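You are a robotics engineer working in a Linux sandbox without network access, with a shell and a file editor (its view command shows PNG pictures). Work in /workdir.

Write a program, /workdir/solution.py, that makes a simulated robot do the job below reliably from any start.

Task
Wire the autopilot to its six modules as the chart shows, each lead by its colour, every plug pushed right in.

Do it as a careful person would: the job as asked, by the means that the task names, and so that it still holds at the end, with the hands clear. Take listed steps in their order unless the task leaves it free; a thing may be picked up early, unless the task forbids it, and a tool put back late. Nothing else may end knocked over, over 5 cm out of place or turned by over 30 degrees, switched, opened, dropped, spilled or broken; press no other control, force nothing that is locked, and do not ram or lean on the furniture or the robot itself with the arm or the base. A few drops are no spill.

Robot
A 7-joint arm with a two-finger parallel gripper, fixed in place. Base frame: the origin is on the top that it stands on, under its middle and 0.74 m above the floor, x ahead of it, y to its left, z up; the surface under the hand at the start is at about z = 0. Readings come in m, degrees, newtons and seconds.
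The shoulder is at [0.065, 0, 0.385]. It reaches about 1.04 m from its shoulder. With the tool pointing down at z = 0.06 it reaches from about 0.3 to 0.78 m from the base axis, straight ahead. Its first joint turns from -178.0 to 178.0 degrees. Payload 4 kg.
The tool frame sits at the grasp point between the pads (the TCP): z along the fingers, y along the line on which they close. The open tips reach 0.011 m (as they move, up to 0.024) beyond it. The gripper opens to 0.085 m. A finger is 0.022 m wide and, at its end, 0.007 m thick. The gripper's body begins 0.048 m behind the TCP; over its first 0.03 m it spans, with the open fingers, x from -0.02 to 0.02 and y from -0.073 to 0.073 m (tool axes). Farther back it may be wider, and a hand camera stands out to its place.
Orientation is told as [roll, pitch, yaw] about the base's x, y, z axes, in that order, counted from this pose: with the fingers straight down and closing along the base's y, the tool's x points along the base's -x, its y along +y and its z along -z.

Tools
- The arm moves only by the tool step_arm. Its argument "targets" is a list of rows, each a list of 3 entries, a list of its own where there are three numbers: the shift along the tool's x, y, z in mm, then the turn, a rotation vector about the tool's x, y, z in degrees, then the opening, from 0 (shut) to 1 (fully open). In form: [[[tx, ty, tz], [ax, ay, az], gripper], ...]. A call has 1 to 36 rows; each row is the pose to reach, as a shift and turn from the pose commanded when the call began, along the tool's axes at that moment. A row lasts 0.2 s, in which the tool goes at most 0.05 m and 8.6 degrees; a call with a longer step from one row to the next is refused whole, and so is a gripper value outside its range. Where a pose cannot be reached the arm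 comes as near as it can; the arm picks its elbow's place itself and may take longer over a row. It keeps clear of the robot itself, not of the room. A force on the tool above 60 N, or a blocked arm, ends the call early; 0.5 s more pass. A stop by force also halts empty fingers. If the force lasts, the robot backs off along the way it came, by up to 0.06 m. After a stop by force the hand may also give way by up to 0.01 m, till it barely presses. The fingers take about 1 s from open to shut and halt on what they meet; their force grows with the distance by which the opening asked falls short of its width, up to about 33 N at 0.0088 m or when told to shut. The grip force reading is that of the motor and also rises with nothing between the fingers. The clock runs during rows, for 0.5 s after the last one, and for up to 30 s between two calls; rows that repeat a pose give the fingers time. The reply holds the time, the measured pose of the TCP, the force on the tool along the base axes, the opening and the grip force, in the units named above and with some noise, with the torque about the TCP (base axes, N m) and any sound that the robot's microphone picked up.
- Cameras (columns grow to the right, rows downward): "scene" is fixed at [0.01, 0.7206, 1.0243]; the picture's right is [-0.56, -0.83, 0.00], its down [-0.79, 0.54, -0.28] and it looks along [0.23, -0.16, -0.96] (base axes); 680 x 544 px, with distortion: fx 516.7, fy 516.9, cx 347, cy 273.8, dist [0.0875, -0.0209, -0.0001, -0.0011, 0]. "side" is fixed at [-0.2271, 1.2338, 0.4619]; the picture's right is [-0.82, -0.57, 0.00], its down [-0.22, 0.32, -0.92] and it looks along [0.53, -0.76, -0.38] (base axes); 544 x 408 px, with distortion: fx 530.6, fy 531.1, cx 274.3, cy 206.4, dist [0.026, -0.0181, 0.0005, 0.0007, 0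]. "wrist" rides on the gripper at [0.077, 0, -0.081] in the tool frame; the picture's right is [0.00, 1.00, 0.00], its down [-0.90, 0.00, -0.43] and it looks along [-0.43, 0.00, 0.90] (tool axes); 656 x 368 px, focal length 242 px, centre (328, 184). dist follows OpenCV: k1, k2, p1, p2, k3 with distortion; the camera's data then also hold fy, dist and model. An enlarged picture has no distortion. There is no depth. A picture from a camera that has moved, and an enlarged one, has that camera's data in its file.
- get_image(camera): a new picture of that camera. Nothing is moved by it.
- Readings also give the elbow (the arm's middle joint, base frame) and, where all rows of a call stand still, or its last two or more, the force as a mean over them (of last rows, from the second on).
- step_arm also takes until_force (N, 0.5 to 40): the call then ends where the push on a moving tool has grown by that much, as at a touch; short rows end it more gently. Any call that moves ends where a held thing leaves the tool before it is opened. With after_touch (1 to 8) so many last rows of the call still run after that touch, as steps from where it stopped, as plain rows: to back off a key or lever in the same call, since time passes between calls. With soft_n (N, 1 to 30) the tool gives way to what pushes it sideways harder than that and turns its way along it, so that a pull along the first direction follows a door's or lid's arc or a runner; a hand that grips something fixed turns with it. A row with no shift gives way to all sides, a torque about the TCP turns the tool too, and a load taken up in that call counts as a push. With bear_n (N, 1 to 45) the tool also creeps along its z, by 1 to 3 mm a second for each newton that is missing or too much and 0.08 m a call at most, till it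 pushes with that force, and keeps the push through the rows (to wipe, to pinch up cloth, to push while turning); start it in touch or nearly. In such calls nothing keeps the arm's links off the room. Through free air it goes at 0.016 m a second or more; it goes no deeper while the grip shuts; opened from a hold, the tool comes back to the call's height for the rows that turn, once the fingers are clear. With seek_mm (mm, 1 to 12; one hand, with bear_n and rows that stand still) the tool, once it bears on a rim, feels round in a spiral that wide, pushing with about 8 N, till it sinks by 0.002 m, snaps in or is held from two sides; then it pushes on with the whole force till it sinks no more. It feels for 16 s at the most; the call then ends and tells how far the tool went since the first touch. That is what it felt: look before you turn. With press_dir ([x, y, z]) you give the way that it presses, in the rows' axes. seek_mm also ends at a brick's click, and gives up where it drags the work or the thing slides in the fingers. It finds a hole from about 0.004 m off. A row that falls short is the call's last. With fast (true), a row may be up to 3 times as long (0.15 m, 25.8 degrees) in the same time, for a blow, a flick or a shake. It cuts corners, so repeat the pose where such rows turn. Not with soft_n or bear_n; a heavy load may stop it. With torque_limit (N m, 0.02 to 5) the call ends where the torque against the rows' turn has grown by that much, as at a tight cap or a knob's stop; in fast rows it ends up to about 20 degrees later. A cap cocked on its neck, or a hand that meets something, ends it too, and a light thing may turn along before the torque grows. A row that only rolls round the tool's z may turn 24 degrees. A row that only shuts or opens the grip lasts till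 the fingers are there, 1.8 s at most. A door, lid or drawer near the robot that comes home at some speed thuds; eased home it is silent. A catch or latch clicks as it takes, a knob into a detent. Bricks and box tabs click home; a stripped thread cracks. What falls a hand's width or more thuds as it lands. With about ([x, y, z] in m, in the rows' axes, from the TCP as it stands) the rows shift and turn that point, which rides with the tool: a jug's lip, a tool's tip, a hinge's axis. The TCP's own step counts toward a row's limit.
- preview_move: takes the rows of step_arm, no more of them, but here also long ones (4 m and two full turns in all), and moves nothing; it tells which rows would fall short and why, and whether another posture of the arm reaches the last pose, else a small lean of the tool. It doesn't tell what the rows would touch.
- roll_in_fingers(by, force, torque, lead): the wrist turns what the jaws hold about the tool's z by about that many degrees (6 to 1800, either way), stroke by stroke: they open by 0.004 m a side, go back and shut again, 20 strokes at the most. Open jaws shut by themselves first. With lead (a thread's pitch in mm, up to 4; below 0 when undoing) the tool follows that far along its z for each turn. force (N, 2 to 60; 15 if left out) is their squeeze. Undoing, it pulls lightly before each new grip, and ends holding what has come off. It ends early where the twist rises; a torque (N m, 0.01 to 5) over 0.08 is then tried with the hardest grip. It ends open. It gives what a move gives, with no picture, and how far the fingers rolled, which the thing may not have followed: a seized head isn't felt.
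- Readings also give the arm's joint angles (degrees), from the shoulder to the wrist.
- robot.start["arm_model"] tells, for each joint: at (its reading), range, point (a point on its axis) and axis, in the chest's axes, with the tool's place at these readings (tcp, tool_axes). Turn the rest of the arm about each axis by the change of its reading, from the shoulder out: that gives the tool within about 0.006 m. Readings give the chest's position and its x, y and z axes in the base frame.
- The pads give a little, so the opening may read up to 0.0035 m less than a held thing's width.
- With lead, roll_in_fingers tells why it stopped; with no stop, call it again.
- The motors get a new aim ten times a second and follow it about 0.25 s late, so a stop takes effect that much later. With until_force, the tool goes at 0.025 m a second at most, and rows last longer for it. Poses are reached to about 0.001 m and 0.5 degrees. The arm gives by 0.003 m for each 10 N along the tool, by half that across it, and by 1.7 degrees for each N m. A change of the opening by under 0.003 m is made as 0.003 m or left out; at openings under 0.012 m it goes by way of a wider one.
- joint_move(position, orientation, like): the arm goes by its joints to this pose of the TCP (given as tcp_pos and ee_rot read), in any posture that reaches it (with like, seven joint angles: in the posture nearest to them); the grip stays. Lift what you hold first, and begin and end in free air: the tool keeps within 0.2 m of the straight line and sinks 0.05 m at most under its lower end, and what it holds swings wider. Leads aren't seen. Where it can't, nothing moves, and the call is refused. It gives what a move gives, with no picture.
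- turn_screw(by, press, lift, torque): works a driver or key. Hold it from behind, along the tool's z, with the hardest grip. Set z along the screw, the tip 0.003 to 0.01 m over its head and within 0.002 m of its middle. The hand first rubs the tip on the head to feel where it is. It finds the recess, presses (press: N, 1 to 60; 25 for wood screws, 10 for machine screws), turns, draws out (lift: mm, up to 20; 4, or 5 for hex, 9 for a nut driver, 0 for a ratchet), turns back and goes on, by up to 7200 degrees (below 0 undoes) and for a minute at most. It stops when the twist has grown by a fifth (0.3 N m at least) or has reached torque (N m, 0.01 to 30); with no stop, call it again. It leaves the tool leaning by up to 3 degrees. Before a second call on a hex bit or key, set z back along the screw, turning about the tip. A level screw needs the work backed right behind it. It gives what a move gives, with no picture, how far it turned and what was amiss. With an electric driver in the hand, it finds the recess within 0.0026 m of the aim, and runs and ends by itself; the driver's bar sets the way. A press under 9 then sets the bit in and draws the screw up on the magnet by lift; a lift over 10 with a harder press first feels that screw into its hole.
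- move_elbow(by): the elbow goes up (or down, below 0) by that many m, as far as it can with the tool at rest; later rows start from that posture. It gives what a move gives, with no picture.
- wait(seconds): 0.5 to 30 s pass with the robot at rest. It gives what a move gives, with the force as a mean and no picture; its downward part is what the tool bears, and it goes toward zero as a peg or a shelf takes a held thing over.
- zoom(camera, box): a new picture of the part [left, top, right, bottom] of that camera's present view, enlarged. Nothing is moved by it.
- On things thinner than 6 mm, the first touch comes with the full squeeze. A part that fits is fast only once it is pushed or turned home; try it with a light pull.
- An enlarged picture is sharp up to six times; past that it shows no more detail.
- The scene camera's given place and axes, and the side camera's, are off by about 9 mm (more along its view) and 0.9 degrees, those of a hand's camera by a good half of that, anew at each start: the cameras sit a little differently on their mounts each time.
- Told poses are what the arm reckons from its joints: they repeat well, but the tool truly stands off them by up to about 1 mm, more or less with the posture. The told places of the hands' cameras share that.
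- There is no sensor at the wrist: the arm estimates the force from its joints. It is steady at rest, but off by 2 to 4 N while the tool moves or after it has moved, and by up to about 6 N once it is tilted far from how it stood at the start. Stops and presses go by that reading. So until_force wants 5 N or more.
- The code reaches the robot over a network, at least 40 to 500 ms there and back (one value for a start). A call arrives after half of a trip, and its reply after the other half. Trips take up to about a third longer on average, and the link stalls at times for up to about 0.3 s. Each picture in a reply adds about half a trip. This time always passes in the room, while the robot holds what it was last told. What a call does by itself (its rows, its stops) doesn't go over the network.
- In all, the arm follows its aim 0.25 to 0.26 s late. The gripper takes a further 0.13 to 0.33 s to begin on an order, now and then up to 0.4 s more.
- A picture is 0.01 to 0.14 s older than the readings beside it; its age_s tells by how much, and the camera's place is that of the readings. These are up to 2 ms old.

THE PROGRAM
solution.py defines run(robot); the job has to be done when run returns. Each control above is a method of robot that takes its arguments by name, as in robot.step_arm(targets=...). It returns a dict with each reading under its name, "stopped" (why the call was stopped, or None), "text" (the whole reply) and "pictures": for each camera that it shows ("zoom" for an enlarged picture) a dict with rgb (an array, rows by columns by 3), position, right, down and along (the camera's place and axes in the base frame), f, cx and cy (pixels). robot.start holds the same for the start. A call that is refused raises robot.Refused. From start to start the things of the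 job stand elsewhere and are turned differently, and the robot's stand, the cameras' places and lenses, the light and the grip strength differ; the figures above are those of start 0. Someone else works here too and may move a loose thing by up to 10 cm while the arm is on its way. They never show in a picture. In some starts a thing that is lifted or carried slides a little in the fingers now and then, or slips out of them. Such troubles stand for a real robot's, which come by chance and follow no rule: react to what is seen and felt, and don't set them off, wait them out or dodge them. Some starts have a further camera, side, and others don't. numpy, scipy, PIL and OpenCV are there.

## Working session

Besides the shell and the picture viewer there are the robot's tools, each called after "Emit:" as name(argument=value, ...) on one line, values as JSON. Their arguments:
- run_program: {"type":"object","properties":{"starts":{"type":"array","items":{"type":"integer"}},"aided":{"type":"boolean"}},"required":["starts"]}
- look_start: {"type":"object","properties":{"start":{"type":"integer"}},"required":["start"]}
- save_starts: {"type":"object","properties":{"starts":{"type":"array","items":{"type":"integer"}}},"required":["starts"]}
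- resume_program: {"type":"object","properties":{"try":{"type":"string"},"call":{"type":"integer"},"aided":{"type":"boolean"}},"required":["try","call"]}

Start 0 reads:
time_s: 0.0
tcp_pos: [0.0409, 0.4449, 0.2819]
ee_rot: [0.0, 0.0, 0.0]
contact_force: [0.0, 0.0, 0.0]
wrist_torque: [0.0, 0.0, 0.0]
grip_width: 0.0853
finger_force: 0.0
joint angles: [85.1, 26.3, -10.4, 97.3, 5.5, 56.9, 82.6]
elbow: [0.081, 0.1841, 0.763]
chest position: [-0.0001, -0.0, 0.3849]
chest axes: [[1.0, 0.0, 0.0], [0.0, 1.0, 0.0], [0.0, 0.0, 1.0]]
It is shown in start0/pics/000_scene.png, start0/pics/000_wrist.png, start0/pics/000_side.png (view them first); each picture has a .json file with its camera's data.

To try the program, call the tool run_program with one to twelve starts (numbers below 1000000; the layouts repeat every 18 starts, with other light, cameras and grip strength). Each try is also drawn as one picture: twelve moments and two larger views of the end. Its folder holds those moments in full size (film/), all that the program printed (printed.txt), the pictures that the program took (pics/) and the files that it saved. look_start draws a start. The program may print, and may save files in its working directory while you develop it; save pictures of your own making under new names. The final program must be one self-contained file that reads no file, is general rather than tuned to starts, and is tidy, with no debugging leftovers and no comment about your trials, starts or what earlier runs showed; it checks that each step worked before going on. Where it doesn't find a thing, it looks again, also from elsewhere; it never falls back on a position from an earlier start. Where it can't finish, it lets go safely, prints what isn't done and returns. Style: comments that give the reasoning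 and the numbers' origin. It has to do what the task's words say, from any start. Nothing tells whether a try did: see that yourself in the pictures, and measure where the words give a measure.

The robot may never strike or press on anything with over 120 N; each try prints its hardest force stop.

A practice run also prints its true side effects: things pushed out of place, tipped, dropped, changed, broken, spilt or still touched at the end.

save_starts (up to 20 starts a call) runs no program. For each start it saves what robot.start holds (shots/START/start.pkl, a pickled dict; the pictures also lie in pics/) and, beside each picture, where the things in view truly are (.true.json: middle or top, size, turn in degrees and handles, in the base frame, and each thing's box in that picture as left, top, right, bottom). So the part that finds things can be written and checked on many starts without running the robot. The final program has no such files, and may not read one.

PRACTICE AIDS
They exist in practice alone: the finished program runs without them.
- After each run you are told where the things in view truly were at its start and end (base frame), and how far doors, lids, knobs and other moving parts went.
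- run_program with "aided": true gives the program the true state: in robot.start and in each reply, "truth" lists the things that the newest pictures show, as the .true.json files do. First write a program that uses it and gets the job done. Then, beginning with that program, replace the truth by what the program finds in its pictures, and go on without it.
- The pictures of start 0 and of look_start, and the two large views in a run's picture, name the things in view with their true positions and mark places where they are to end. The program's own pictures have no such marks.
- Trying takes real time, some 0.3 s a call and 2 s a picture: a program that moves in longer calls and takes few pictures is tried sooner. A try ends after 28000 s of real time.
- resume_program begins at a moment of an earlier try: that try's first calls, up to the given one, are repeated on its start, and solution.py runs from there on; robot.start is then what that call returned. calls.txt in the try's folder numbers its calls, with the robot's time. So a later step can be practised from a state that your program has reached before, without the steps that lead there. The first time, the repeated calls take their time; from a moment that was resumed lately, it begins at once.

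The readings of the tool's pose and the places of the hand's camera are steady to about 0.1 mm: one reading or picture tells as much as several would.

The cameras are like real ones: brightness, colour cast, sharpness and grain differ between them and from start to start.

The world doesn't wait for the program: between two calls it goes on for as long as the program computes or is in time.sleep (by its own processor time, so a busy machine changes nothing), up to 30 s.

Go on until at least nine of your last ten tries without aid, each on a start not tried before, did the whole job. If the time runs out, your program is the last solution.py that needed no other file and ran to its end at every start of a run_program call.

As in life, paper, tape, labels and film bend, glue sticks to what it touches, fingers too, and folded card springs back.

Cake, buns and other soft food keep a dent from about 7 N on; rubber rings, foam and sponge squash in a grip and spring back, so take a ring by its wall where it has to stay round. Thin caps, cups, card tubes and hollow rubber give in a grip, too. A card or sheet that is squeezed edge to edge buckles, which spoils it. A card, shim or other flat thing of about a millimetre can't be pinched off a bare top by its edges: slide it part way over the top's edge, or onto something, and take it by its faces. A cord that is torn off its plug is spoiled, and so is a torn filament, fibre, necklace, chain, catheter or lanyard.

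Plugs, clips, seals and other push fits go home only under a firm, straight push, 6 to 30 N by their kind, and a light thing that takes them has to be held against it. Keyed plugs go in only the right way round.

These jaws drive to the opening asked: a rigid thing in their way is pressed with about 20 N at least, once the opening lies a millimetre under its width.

```bash
cd /workdir; ls -laR . | head -50; cat start0/pics/*.json; nproc; free -g; python3 -c "import cv2, scipy, numpy; print(cv2.__version__, scipy.__version__, numpy.__version__)"
```

```text
.:
total 16
drwxr-xr-x  4 agent agent 4096 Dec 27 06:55 .
drwxr-xr-x 22 root  root  4096 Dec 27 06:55 ..
drwxr-xr-x  2 agent agent 4096 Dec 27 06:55 pics
drwxr-xr-x  3 agent agent 4096 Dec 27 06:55 start0

./pics:
total 8
drwxr-xr-x 2 agent agent 4096 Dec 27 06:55 .
drwxr-xr-x 4 agent agent 4096 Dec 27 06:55 ..

./start0:
total 12
drwxr-xr-x 3 agent agent 4096 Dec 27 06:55 .
drwxr-xr-x 4 agent agent 4096 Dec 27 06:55 ..
drwxr-xr-x 2 agent agent 4096 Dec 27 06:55 pics

./start0/pics:
total 1180
drwxr-xr-x 2 agent agent   4096 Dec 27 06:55 .
drwxr-xr-x 3 agent agent   4096 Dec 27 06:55 ..
-rw-r--r-- 1 agent agent    276 Jan  1  1970 000_scene.json
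-rw-r--r-- 1 agent agent 547409 Jan  1  1970 000_scene.png
-rw-r--r-- 1 agent agent    276 Jan  1  1970 000_side.json
-rw-r--r-- 1 agent agent 316776 Jan  1  1970 000_side.png
-rw-r--r-- 1 agent agent    195 Jan  1  1970 000_wrist.json
-rw-r--r-- 1 agent agent 315993 Jan  1  1970 000_wrist.png
{"position": [0.01, 0.7206, 1.0243], "right": [-0.5616, -0.8274, 0.0], "down": [-0.7948, 0.5395, -0.2778], "along": [0.2299, -0.156, -0.9606], "f": 516.7, "cx": 347.0, "cy": 273.8, "fy": 516.9, "dist": [0.0875, -0.0209, -0.0001, -0.0011, 0], "model": "radial", "age_s": 0.073}{"position": [-0.2271, 1.2338, 0.4619], "right": [-0.8207, -0.5714, 0.0], "down": [-0.2194, 0.3152, -0.9233], "along": [0.5276, -0.7578, -0.384], "f": 530.6, "cx": 274.3, "cy": 206.4, "fy": 531.1, "dist": [0.026, -0.0181, 0.0005, 0.0007, 0], "model": "radial", "age_s": 0.097}{"position": [-0.0361, 0.4448, 0.3634], "right": [0.0018, 1.0, 0.0014], "down": [0.9026, -0.0023, 0.4305], "along": [0.4305, 0.0005, -0.9026], "f": 241.5, "cx": 328.0, "cy": 184.0, "age_s": 0.07}2
               total        used        free      shared  buff/cache   available
Mem:               3           0           3           0           0           3
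Swap:              0           0           0
4.12.0 1.16.1 2.3.5
```

View /workdir/start0/pics/000_scene.png

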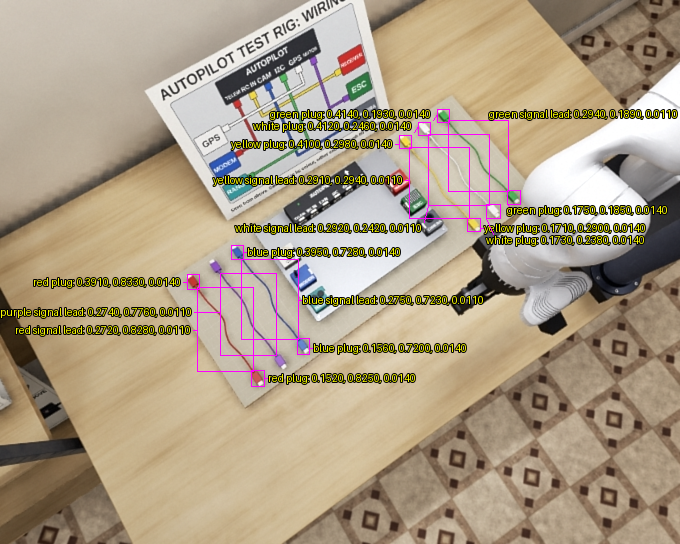

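View /workdir/start0/pics/000_wrist.png

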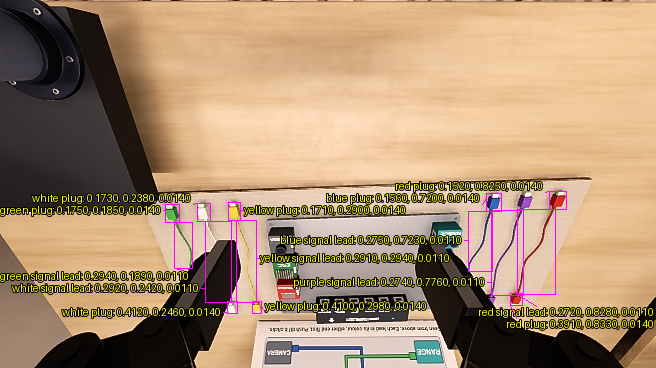

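View /workdir/start0/pics/000_side.png

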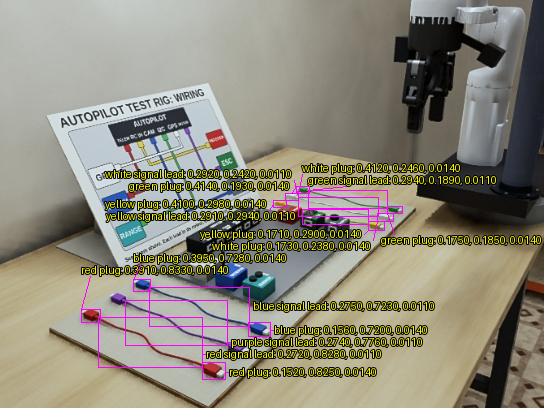

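Emit:
save_starts(starts=[0,1,2,3,4,5,6,7,8,9,10,11,12,13,14,15,16,17])

```text
shots/0: start.pkl, pics/000_scene.true.json, pics/000_wrist.true.json, pics/000_side.true.json
shots/1: start.pkl, pics/000_scene.true.json, pics/000_wrist.true.json, pics/000_side.true.json
shots/2: start.pkl, pics/000_scene.true.json, pics/000_wrist.true.json, pics/000_side.true.json
shots/3: start.pkl, pics/000_scene.true.json, pics/000_wrist.true.json, pics/000_side.true.json
shots/4: start.pkl, pics/000_scene.true.json, pics/000_wrist.true.json, pics/000_side.true.json
shots/5: start.pkl, pics/000_scene.true.json, pics/000_wrist.true.json, pics/000_side.true.json
shots/6: start.pkl, pics/000_scene.true.json, pics/000_wrist.true.json, pics/000_side.true.json
shots/7: start.pkl, pics/000_scene.true.json, pics/000_wrist.true.json, pics/000_side.true.json
shots/8: start.pkl, pics/000_scene.true.json, pics/000_wrist.true.json, pics/000_side.true.json
shots/9: start.pkl, pics/000_scene.true.json, pics/000_wrist.true.json, pics/000_side.true.json
shots/10: start.pkl, pics/000_scene.true.json, pics/000_wrist.true.json, pics/000_side.true.json
shots/11: start.pkl, pics/000_scene.true.json, pics/000_wrist.true.json, pics/000_side.true.json
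shots/12: start.pkl, pics/000_scene.true.json, pics/000_wrist.true.json, pics/000_side.true.json
shots/13: start.pkl, pics/000_scene.true.json, pics/000_wrist.true.json, pics/000_side.true.json
shots/14: start.pkl, pics/000_scene.true.json, pics/000_wrist.true.json, pics/000_side.true.json
shots/15: start.pkl, pics/000_scene.true.json, pics/000_wrist.true.json, pics/000_side.true.json
shots/16: start.pkl, pics/000_scene.true.json, pics/000_wrist.true.json, pics/000_side.true.json
shots/17: start.pkl, pics/000_scene.true.json, pics/000_wrist.true.json, pics/000_side.true.json
```

```bash
cd /workdir; ls -R shots/0; cat shots/0/pics/000_scene.true.json; python3 -c "
import pickle
s=pickle.load(open('shots/0/start.pkl','rb'))
for k,v in s.items():
    if k=='pictures':
        for c,p in v.items():
            print(c,{a:(b.shape if a=='rgb' else b) for a,b in p.items()})
    else: print(k,v)
"
```

```text
shots/0:
pics
start.pkl

shots/0/pics:
000_scene.json
000_scene.png
000_scene.true.json
000_side.json
000_side.png
000_side.true.json
000_wrist.json
000_wrist.png
000_wrist.true.json
{"time_s": 0.0, "things": [{"name": "red signal lead", "centre": [0.272, 0.828, 0.011], "corners": [[0.17, 0.825, 0.014], [0.17, 0.825, 0.014], [0.374, 0.832, 0.014], [0.374, 0.832, 0.014]], "top_z": 0.014, "box": [197, 287, 253, 371]}, {"name": "red plug", "centre": [0.391, 0.833, 0.014], "size": [0.014, 0.01, 0.027], "yaw": 92.0, "tilt": 90, "foot_top_z": [0.009, 0.019], "box": [187, 274, 199, 289]}, {"name": "red plug", "centre": [0.152, 0.825, 0.014], "size": [0.014, 0.01, 0.027], "yaw": 92.0, "tilt": 90, "foot_top_z": [0.009, 0.019], "box": [251, 370, 264, 386]}, {"name": "yellow signal lead", "centre": [0.291, 0.294, 0.011], "corners": [[0.189, 0.291, 0.014], [0.189, 0.291, 0.014], [0.393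, 0.298, 0.014], [0.393, 0.298, 0.014]], "top_z": 0.014, "box": [409, 147, 469, 218]}, {"name": "yellow plug", "centre": [0.41, 0.298, 0.014], "size": [0.014, 0.01, 0.027], "yaw": 92.0, "tilt": 90, "foot_top_z": [0.009, 0.019], "box": [399, 135, 411, 148]}, {"name": "yellow plug", "centre": [0.171, 0.29, 0.014], "size": [0.014, 0.01, 0.027], "yaw": 92.0, "tilt": 90, "foot_top_z": [0.009, 0.019], "box": [467, 218, 480, 231]}, {"name": "blue signal lead", "centre": [0.275, 0.723, 0.011], "corners": [[0.173, 0.72, 0.014], [0.173, 0.72, 0.014], [0.377, 0.728, 0.014], [0.377, 0.728, 0.014]], "top_z": 0.014, "box": [241, 259, 298, 339]}, {"name": "blue plug", "centre": [0.395, 0.728, 0.014], "size": [0.014, 0.01, 0.027], "yaw": 92.0, "tilt": 90, "foot_top_z": [0.009, 0.019], "box": [231, 245, 243, 259]}, {"name": "blue plug", "centre": [0.156, 0.72, 0.014], "size": [0.014, 0.01, 0.027], "yaw": 92.0, "tilt": 90, "foot_top_z": [0.009, 0.019], "box": [297, 338, 309, 354]}, {"name": "green signal lead", "centre": [0.294, 0.189, 0.011], "corners": [[0.193, 0.186, 0.014], [0.193, 0.186, 0.014], [0.396, 0.193, 0.014], [0.396, 0.193, 0.014]], "top_z": 0.014, "box": [448, 120, 508, 191]}, {"name": "green plug", "centre": [0.414, 0.193, 0.014], "size": [0.014, 0.01, 0.027], "yaw": 92.0, "tilt": 90, "foot_top_z": [0.009, 0.019], "box": [437, 109, 449, 122]}, {"name": "green plug", "centre": [0.175, 0.185, 0.014], "size": [0.014, 0.01, 0.027], "yaw": 92.0, "tilt": 90, "foot_top_z": [0.009, 0.019], "box": [507, 190, 520, 204]}, {"name": "white signal lead", "centre": [0.292, 0.242, 0.011], "corners": [[0.191, 0.239, 0.014], [0.191, 0.239, 0.014], [0.395, 0.246, 0.014], [0.395, 0.246, 0.014]], "top_z": 0.014, "box": [428, 134, 489, 205]}, {"name": "white plug", "centre": [0.412, 0.246, 0.014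], "size": [0.014, 0.01, 0.027], "yaw": 92.0, "tilt": 90, "foot_top_z": [0.009, 0.019], "box": [418, 122, 430, 135]}, {"name": "white plug", "centre": [0.173, 0.238, 0.014], "size": [0.014, 0.01, 0.027], "yaw": 92.0, "tilt": 90, "foot_top_z": [0.009, 0.019], "box": [486, 204, 500, 218]}, {"name": "purple signal lead", "centre": [0.274, 0.776, 0.011], "corners": [[0.172, 0.772, 0.014], [0.172, 0.772, 0.014], [0.375, 0.779, 0.014], [0.375, 0.779, 0.014]], "top_z": 0.014, "box": [220, 273, 276, 355]}]}stopped None
text time_s: 0.0
tcp_pos: [0.0409, 0.4449, 0.2819]
ee_rot: [0.0, 0.0, 0.0]
contact_force: [0.0, 0.0, 0.0]
wrist_torque: [0.0, 0.0, 0.0]
grip_width: 0.0853
finger_force: 0.0
joint angles: [85.1, 26.3, -10.4, 97.3, 5.5, 56.9, 82.6]
elbow: [0.081, 0.1841, 0.763]
chest position: [-0.0001, -0.0, 0.3849]
chest axes: [[1.0, 0.0, 0.0], [0.0, 1.0, 0.0], [0.0, 0.0, 1.0]]
time_s 0.0
tcp_pos [0.0409, 0.4449, 0.2819]
ee_rot [0.0, 0.0, 0.0]
contact_force [0.0, 0.0, 0.0]
wrist_torque [0.0, 0.0, 0.0]
grip_width 0.0853
finger_force 0.0
joint angles [85.1, 26.3, -10.4, 97.3, 5.5, 56.9, 82.6]
elbow [0.081, 0.1841, 0.763]
chest position [-0.0001, -0.0, 0.3849]
chest axes [[1.0, 0.0, 0.0], [0.0, 1.0, 0.0], [0.0, 0.0, 1.0]]
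scene {'position': array([0.01  , 0.7206, 1.0243]), 'right': array([-0.5616, -0.8274,  0.    ]), 'down': array([-0.7948,  0.5395, -0.2778]), 'along': array([ 0.2299, -0.156 , -0.9606]), 'f': 516.7, 'cx': 347.0, 'cy': 273.8, 'fy': 516.9, 'dist': array([ 0.0875, -0.0209, -0.0001, -0.0011,  0.    ]), 'model': 'radial', 'age_s': 0.073, 'rgb': (544, 680, 3)}
wrist {'position': array([-0.0361,  0.4448,  0.3634]), 'right': array([0.0018, 1.    , 0.0014]), 'down': array([ 0.9026, -0.0023,  0.4305]), 'along': array([ 4.305e-01,  5.000e-04, -9.026e-01]), 'f': 241.5, 'cx': 328.0, 'cy': 184.0, 'age_s': 0.07, 'rgb': (368, 656, 3)}
side {'position': array([-0.2271,  1.2338,  0.4619]), 'right': array([-0.8207, -0.5714,  0.    ]), 'down': array([-0.2194,  0.3152, -0.9233]), 'along': array([ 0.5276, -0.7578, -0.384 ]), 'f': 530.6, 'cx': 274.3, 'cy': 206.4, 'fy': 531.1, 'dist': array([ 0.026 , -0.0181,  0.0005,  0.0007,  0.    ]), 'model': 'radial', 'age_s': 0.097, 'rgb': (408, 544, 3)}
arm_model {'at': [85.08, 26.31, -10.39, 97.26, 5.5, 56.9, 82.56], 'range': [[-175.0, 175.0], [-126.0, 126.0], [-175.0, 175.0], [2.0, 145.0], [-175.0, 175.0], [-117.0, 117.0], [-175.0, 175.0]], 'point': [[0.06, 0.0, -0.1283], [0.0654, -0.0005, 0.0], [0.0797, 0.0919, 0.1886], [0.0814, 0.1843, 0.3777], [0.0525, 0.357, 0.2645], [0.0409, 0.445, 0.2067], [0.0408, 0.4451, 0.0393]], 'axis': [[0.0, 0.0, 1.0], [-0.9963, 0.0857, 0.0], [-0.038, -0.4415, -0.8964], [-0.9938, -0.0767, 0.0799], [0.108, -0.831, 0.5457], [-0.9916, -0.1292, -0.0004], [-0.0003, -0.0005, 1.0]], 'slides': [False, False, False, False, False, False, False], 'tcp': [0.0408, 0.4452, -0.1028], 'tool_axes': [[-1.0, 0.0004, -0.0003], [0.0004, 1.0, 0.0005], [0.0003, 0.0005, -1.0]]}
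```

```bash
cd /workdir; mkdir -p tmp; python3 -c "
import pickle, numpy as np, cv2, json
ims=[]
for i in range(18):
    s=pickle.load(open(f'shots/{i}/start.pkl','rb'))
    print(i, s['tcp_pos'], s['ee_rot'], s['joint angles'], s['chest position'], list(s['pictures']), s['pictures']['scene']['position'], s['pictures']['scene']['rgb'].shape, s['pictures']['wrist']['f'])
    im=s['pictures']['scene']['rgb'][:,:,::-1].copy()
    im=cv2.resize(im,(680,544))
    cv2.putText(im,str(i),(10,40),0,1.4,(0,0,255),3)
    ims.append(im)
for k in range(3):
    cv2.imwrite(f'tmp/m{k}.png',np.vstack([np.hstack(ims[6*k:6*k+3]),np.hstack(ims[6*k+3:6*k+6])]))
for i in range(18):
    t=json.load(open(f'shots/{i}/pics/000_scene.true.json'))
    print(i,[(x['name'].split()[0],x['centre'][:3],x.get('yaw')) for x in t['things'] if 'plug' in x['name']], set(x['name'] for x in t['things'] if 'plug' not in x['name'] and 'lead' not in x['name']))
"
```

```text
0 [0.0409, 0.4449, 0.2819] [0.0, 0.0, 0.0] [85.1, 26.3, -10.4, 97.3, 5.5, 56.9, 82.6] [-0.0001, -0.0, 0.3849] ['scene', 'wrist', 'side'] [0.01   0.7206 1.0243] (544, 680, 3) 241.5
1 [0.275, 0.3268, 0.3559] [0.0, 0.0, -0.1] [52.3, 14.5, -5.3, 99.4, 1.5, 66.2, 121.9] [-0.0001, 0.0001, 0.3848] ['scene', 'wrist', 'side'] [0.3035 0.2923 1.0468] (544, 680, 3) 241.5
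2 [-0.0792, 0.4468, 0.2634] [0.0, 0.0, 0.1] [98.9, 30.5, -12.4, 94.3, 7.5, 56.0, 66.2] [0.0, -0.0, 0.3846] ['scene', 'wrist', 'side'] [0.0241 0.4405 1.0555] (544, 680, 3) 241.5
3 [0.1979, 0.4108, 0.2702] [0.0, 0.0, 0.1] [63.0, 26.0, -11.7, 100.6, 6.2, 54.1, 103.0] [-0.0001, -0.0, 0.3848] ['scene', 'wrist', 'side'] [0.459  0.3524 1.0218] (544, 680, 3) 241.5
4 [0.5131, 0.1799, 0.3286] [0.0, -0.1, 0.1] [-2.0, 33.3, -39.1, 83.5, 21.6, 70.8, 140.5] [-0.0001, -0.0, 0.3847] ['scene', 'wrist', 'side'] [-0.0245  0.3025  1.0126] (544, 680, 3) 241.5
5 [0.4966, 0.2231, 0.2656] [0.1, 0.0, 0.0] [8.9, 35.5, -29.0, 89.1, 18.9, 60.3, 137.1] [-0.0, -0.0001, 0.3849] ['scene', 'wrist', 'side'] [-0.0265  0.5083  1.0221] (544, 680, 3) 241.5
6 [0.5046, -0.2021, 0.3005] [0.0, -0.1, 0.0] [-5.8, 31.1, 29.7, 88.0, -16.4, 65.2, -141.1] [-0.0, 0.0001, 0.3847] ['scene', 'wrist', 'side'] [0.4086 0.3742 1.0226] (544, 680, 3) 241.5
7 [0.1076, 0.447, 0.2839] [0.0, 0.0, 0.0] [77.6, 26.5, -9.0, 96.3, 4.7, 57.6, 91.9] [0.0001, -0.0001, 0.3849] ['scene', 'wrist', 'side'] [0.1283 0.3707 1.0577] (544, 680, 3) 241.5
8 [0.5224, 0.1928, 0.2618] [0.0, 0.0, -0.1] [1.2, 38.8, -35.9, 86.8, 24.5, 62.4, 137.2] [-0.0001, 0.0001, 0.385] ['scene', 'wrist', 'side'] [ 0.2182 -0.4422  1.3483] (544, 680, 3) 241.5
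9 [0.2864, 0.3262, 0.3621] [0.1, 0.0, 0.0] [50.6, 14.8, -5.7, 97.7, 1.6, 67.4, 123.3] [-0.0, -0.0001, 0.3848] ['scene', 'wrist', 'side'] [-0.033   0.2688  1.0297] (544, 680, 3) 241.5
10 [0.5027, 0.274, 0.2636] [0.0, 0.0, 0.0] [19.9, 37.5, -19.8, 82.9, 13.6, 61.9, 137.7] [-0.0002, 0.0, 0.3848] ['scene', 'wrist', 'side'] [-0.1131  0.5754  0.9842] (544, 680, 3) 241.5
11 [-0.0599, 0.4558, 0.3003] [0.0, 0.0, 0.0] [95.2, 28.5, -14.2, 90.3, 7.6, 62.2, 68.7] [0.0, 0.0, 0.3848] ['scene', 'wrist', 'side'] [0.0447 0.3598 1.0551] (544, 680, 3) 241.5
12 [0.2919, 0.4581, 0.3096] [0.0, 0.0, 0.0] [62.4, 32.2, -0.9, 80.6, 0.6, 67.2, 116.6] [-0.0, 0.0001, 0.3849] ['scene', 'wrist', 'side'] [0.0649 0.6995 1.383 ] (544, 680, 3) 241.5
13 [0.5142, 0.2303, 0.3175] [0.0, 0.1, 0.1] [10.8, 34.1, -27.1, 80.0, 15.8, 69.7, 140.7] [-0.0, 0.0001, 0.3848] ['scene', 'wrist', 'side'] [-0.1276  0.6418  1.3246] (544, 680, 3) 241.5
14 [0.528, -0.1289, 0.3241] [0.0, 0.0, 0.0] [14.5, 33.5, 49.5, 86.6, -26.1, 72.1, -141.6] [0.0001, -0.0001, 0.3849] ['scene', 'wrist', 'side'] [0.1804 0.3877 0.9957] (544, 680, 3) 241.5
15 [0.5376, 0.0769, 0.3018] [0.0, 0.0, -0.1] [-21.3, 39.2, -52.6, 86.6, 32.2, 70.3, 143.8] [-0.0001, -0.0, 0.3847] ['scene', 'wrist', 'side'] [0.0365 0.2392 1.3508] (544, 680, 3) 241.5
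16 [0.3224, 0.4373, 0.2579] [0.0, 0.0, 0.0] [53.9, 35.4, -8.1, 85.9, 5.5, 59.1, 116.6] [0.0001, -0.0002, 0.3851] ['scene', 'wrist', 'side'] [0.0108 0.5229 1.0472] (544, 680, 3) 241.5
17 [-0.0268, 0.4588, 0.2726] [0.0, 0.0, 0.1] [94.5, 29.4, -9.0, 93.8, 5.2, 57.2, 74.9] [-0.0, -0.0001, 0.3848] ['scene', 'wrist', 'side'] [-0.0494  0.688   1.0109] (544, 680, 3) 241.5
0 [('red', [0.391, 0.833, 0.014], 92.0), ('red', [0.152, 0.825, 0.014], 92.0), ('yellow', [0.41, 0.298, 0.014], 92.0), ('yellow', [0.171, 0.29, 0.014], 92.0), ('blue', [0.395, 0.728, 0.014], 92.0), ('blue', [0.156, 0.72, 0.014], 92.0), ('green', [0.414, 0.193, 0.014], 92.0), ('green', [0.175, 0.185, 0.014], 92.0), ('white', [0.412, 0.246, 0.014], 92.0), ('white', [0.173, 0.238, 0.014], 92.0)] set()
1 [('red', [0.832, 0.246, 0.014], 45.0), ('red', [0.663, 0.415, 0.014], 45.0), ('yellow', [0.454, -0.133, 0.014], 45.0), ('yellow', [0.285, 0.036, 0.014], 45.0), ('blue', [0.758, 0.171, 0.014], 45.0), ('blue', [0.589, 0.34, 0.014], 45.0), ('green', [0.38, -0.207, 0.014], 45.0), ('green', [0.211, -0.038, 0.014], 45.0), ('white', [0.417, -0.17, 0.014], 45.0), ('white', [0.248, -0.001, 0.014], 45.0)] set()
2 [('red', [0.412, 0.759, 0.014], 91.0), ('red', [0.173, 0.756, 0.014], 91.0), ('yellow', [0.418, 0.224, 0.014], 91.0), ('yellow', [0.179, 0.221, 0.014], 91.0), ('blue', [0.413, 0.654, 0.014], 91.0), ('blue', [0.174, 0.651, 0.014], 91.0), ('green', [0.42, 0.119, 0.014], 91.0), ('green', [0.181, 0.116, 0.014], 91.0), ('white', [0.419, 0.172, 0.014], 91.0), ('white', [0.18, 0.169, 0.014], 91.0)] set()
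3 [('red', [0.408, 0.764, 0.014], 91.0), ('red', [0.169, 0.761, 0.014], 91.0), ('yellow', [0.416, 0.229, 0.014], 91.0), ('yellow', [0.177, 0.226, 0.014], 91.0), ('blue', [0.41, 0.659, 0.014], 91.0), ('blue', [0.171, 0.656, 0.014], 91.0), ('green', [0.418, 0.124, 0.014], 91.0), ('green', [0.179, 0.121, 0.014], 91.0), ('white', [0.417, 0.177, 0.014], 91.0), ('white', [0.178, 0.174, 0.014], 91.0)] set()
4 [('red', [0.419, 0.72, 0.014], 90.0), ('red', [0.18, 0.72, 0.014], 90.0), ('yellow', [0.419, 0.185, 0.014], 90.0), ('yellow', [0.18, 0.185, 0.014], 90.0), ('blue', [0.419, 0.615, 0.014], 90.0), ('blue', [0.18, 0.615, 0.014], 90.0), ('green', [0.419, 0.08, 0.014], 90.0), ('green', [0.18, 0.08, 0.014], 90.0), ('white', [0.419, 0.133, 0.014], 90.0), ('white', [0.18, 0.133, 0.014], 90.0)] set()
5 [('red', [0.419, 0.77, 0.014], 90.0), ('red', [0.18, 0.77, 0.014], 90.0), ('yellow', [0.419, 0.235, 0.014], 90.0), ('yellow', [0.18, 0.235, 0.014], 90.0), ('blue', [0.419, 0.665, 0.014], 90.0), ('blue', [0.18, 0.665, 0.014], 90.0), ('green', [0.419, 0.13, 0.014], 90.0), ('green', [0.18, 0.13, 0.014], 90.0), ('white', [0.419, 0.183, 0.014], 90.0), ('white', [0.18, 0.183, 0.014], 90.0)] set()
6 [('red', [0.831, 0.251, 0.014], 43.0), ('red', [0.667, 0.425, 0.014], 43.0), ('yellow', [0.44, -0.115, 0.014], 43.0), ('yellow', [0.277, 0.06, 0.014], 43.0), ('blue', [0.754, 0.179, 0.014], 43.0), ('blue', [0.591, 0.354, 0.014], 43.0), ('green', [0.363, -0.186, 0.014], 43.0), ('green', [0.2, -0.012, 0.014], 43.0), ('white', [0.402, -0.15, 0.014], 43.0), ('white', [0.239, 0.024, 0.014], 43.0)] set()
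7 [('red', [0.41, 0.774, 0.014], 90.0), ('red', [0.171, 0.775, 0.014], 90.0), ('yellow', [0.408, 0.239, 0.014], 90.0), ('yellow', [0.169, 0.24, 0.014], 90.0), ('blue', [0.41, 0.669, 0.014], 90.0), ('blue', [0.171, 0.67, 0.014], 90.0), ('green', [0.408, 0.134, 0.014], 90.0), ('green', [0.169, 0.135, 0.014], 90.0), ('white', [0.408, 0.187, 0.014], 90.0), ('white', [0.169, 0.188, 0.014], 90.0)] set()
8 [('red', [0.389, 0.126, 0.014], 135.0), ('red', [0.22, -0.043, 0.014], 135.0), ('yellow', [0.767, -0.253, 0.014], 135.0), ('yellow', [0.598, -0.422, 0.014], 135.0), ('blue', [0.464, 0.052, 0.014], 135.0), ('blue', [0.294, -0.117, 0.014], 135.0), ('green', [0.842, -0.327, 0.014], 135.0), ('green', [0.672, -0.496, 0.014], 135.0), ('white', [0.804, -0.29, 0.014], 135.0), ('white', [0.635, -0.458, 0.014], 135.0)] set()
9 [('red', [0.399, 0.708, 0.014], 91.0), ('red', [0.16, 0.702, 0.014], 91.0), ('yellow', [0.411, 0.173, 0.014], 91.0), ('yellow', [0.172, 0.167, 0.014], 91.0), ('blue', [0.401, 0.603, 0.014], 91.0), ('blue', [0.162, 0.597, 0.014], 91.0), ('green', [0.414, 0.068, 0.014], 91.0), ('green', [0.175, 0.063, 0.014], 91.0), ('white', [0.413, 0.121, 0.014], 91.0), ('white', [0.174, 0.115, 0.014], 91.0)] set()
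10 [('red', [0.402, 0.773, 0.014], 91.0), ('red', [0.163, 0.769, 0.014], 91.0), ('yellow', [0.411, 0.239, 0.014], 91.0), ('yellow', [0.172, 0.234, 0.014], 91.0), ('blue', [0.404, 0.669, 0.014], 91.0), ('blue', [0.165, 0.664, 0.014], 91.0), ('green', [0.413, 0.134, 0.014], 91.0), ('green', [0.174, 0.129, 0.014], 91.0), ('white', [0.412, 0.187, 0.014], 91.0), ('white', [0.173, 0.182, 0.014], 91.0)] set()
11 [('red', [0.4, 0.683, 0.014], 92.0), ('red', [0.162, 0.676, 0.014], 92.0), ('yellow', [0.416, 0.148, 0.014], 92.0), ('yellow', [0.177, 0.141, 0.014], 92.0), ('blue', [0.404, 0.578, 0.014], 92.0), ('blue', [0.165, 0.571, 0.014], 92.0), ('green', [0.419, 0.043, 0.014], 92.0), ('green', [0.18, 0.036, 0.014], 92.0), ('white', [0.418, 0.096, 0.014], 92.0), ('white', [0.179, 0.089, 0.014], 92.0)] set()
12 [('red', [0.415, 0.767, 0.014], 90.0), ('red', [0.176, 0.765, 0.014], 90.0), ('yellow', [0.419, 0.232, 0.014], 90.0), ('yellow', [0.18, 0.23, 0.014], 90.0), ('blue', [0.416, 0.662, 0.014], 90.0), ('blue', [0.177, 0.66, 0.014], 90.0), ('green', [0.42, 0.127, 0.014], 90.0), ('green', [0.181, 0.125, 0.014], 90.0), ('white', [0.42, 0.18, 0.014], 90.0), ('white', [0.181, 0.178, 0.014], 90.0)] set()
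13 [('red', [0.398, 0.722, 0.014], 90.0), ('red', [0.159, 0.723, 0.014], 90.0), ('yellow', [0.397, 0.187, 0.014], 90.0), ('yellow', [0.158, 0.188, 0.014], 90.0), ('blue', [0.398, 0.617, 0.014], 90.0), ('blue', [0.159, 0.618, 0.014], 90.0), ('green', [0.397, 0.082, 0.014], 90.0), ('green', [0.158, 0.083, 0.014], 90.0), ('white', [0.397, 0.135, 0.014], 90.0), ('white', [0.158, 0.136, 0.014], 90.0)] set()
14 [('red', [0.834, 0.243, 0.014], 45.0), ('red', [0.664, 0.412, 0.014], 45.0), ('yellow', [0.456, -0.136, 0.014], 45.0), ('yellow', [0.287, 0.033, 0.014], 45.0), ('blue', [0.76, 0.169, 0.014], 45.0), ('blue', [0.59, 0.338, 0.014], 45.0), ('green', [0.382, -0.21, 0.014], 45.0), ('green', [0.213, -0.041, 0.014], 45.0), ('white', [0.419, -0.172, 0.014], 45.0), ('white', [0.25, -0.004, 0.014], 45.0)] set()
15 [('red', [0.808, 0.333, 0.014], 47.0), ('red', [0.632, 0.495, 0.014], 47.0), ('yellow', [0.445, -0.06, 0.014], 47.0), ('yellow', [0.269, 0.103, 0.014], 47.0), ('blue', [0.737, 0.256, 0.014], 47.0), ('blue', [0.561, 0.418, 0.014], 47.0), ('green', [0.373, -0.137, 0.014], 47.0), ('green', [0.198, 0.025, 0.014], 47.0), ('white', [0.409, -0.098, 0.014], 47.0), ('white', [0.234, 0.064, 0.014], 47.0)] set()
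16 [('red', [0.419, 0.82, 0.014], 90.0), ('red', [0.18, 0.82, 0.014], 90.0), ('yellow', [0.419, 0.285, 0.014], 90.0), ('yellow', [0.18, 0.285, 0.014], 90.0), ('blue', [0.419, 0.715, 0.014], 90.0), ('blue', [0.18, 0.715, 0.014], 90.0), ('green', [0.419, 0.18, 0.014], 90.0), ('green', [0.18, 0.18, 0.014], 90.0), ('white', [0.419, 0.233, 0.014], 90.0), ('white', [0.18, 0.233, 0.014], 90.0)] set()
17 [('red', [0.419, 0.82, 0.014], 90.0), ('red', [0.18, 0.82, 0.014], 90.0), ('yellow', [0.419, 0.285, 0.014], 90.0), ('yellow', [0.18, 0.285, 0.014], 90.0), ('blue', [0.419, 0.715, 0.014], 90.0), ('blue', [0.18, 0.715, 0.014], 90.0), ('green', [0.419, 0.18, 0.014], 90.0), ('green', [0.18, 0.18, 0.014], 90.0), ('white', [0.419, 0.233, 0.014], 90.0), ('white', [0.18, 0.233, 0.014], 90.0)] set()
```

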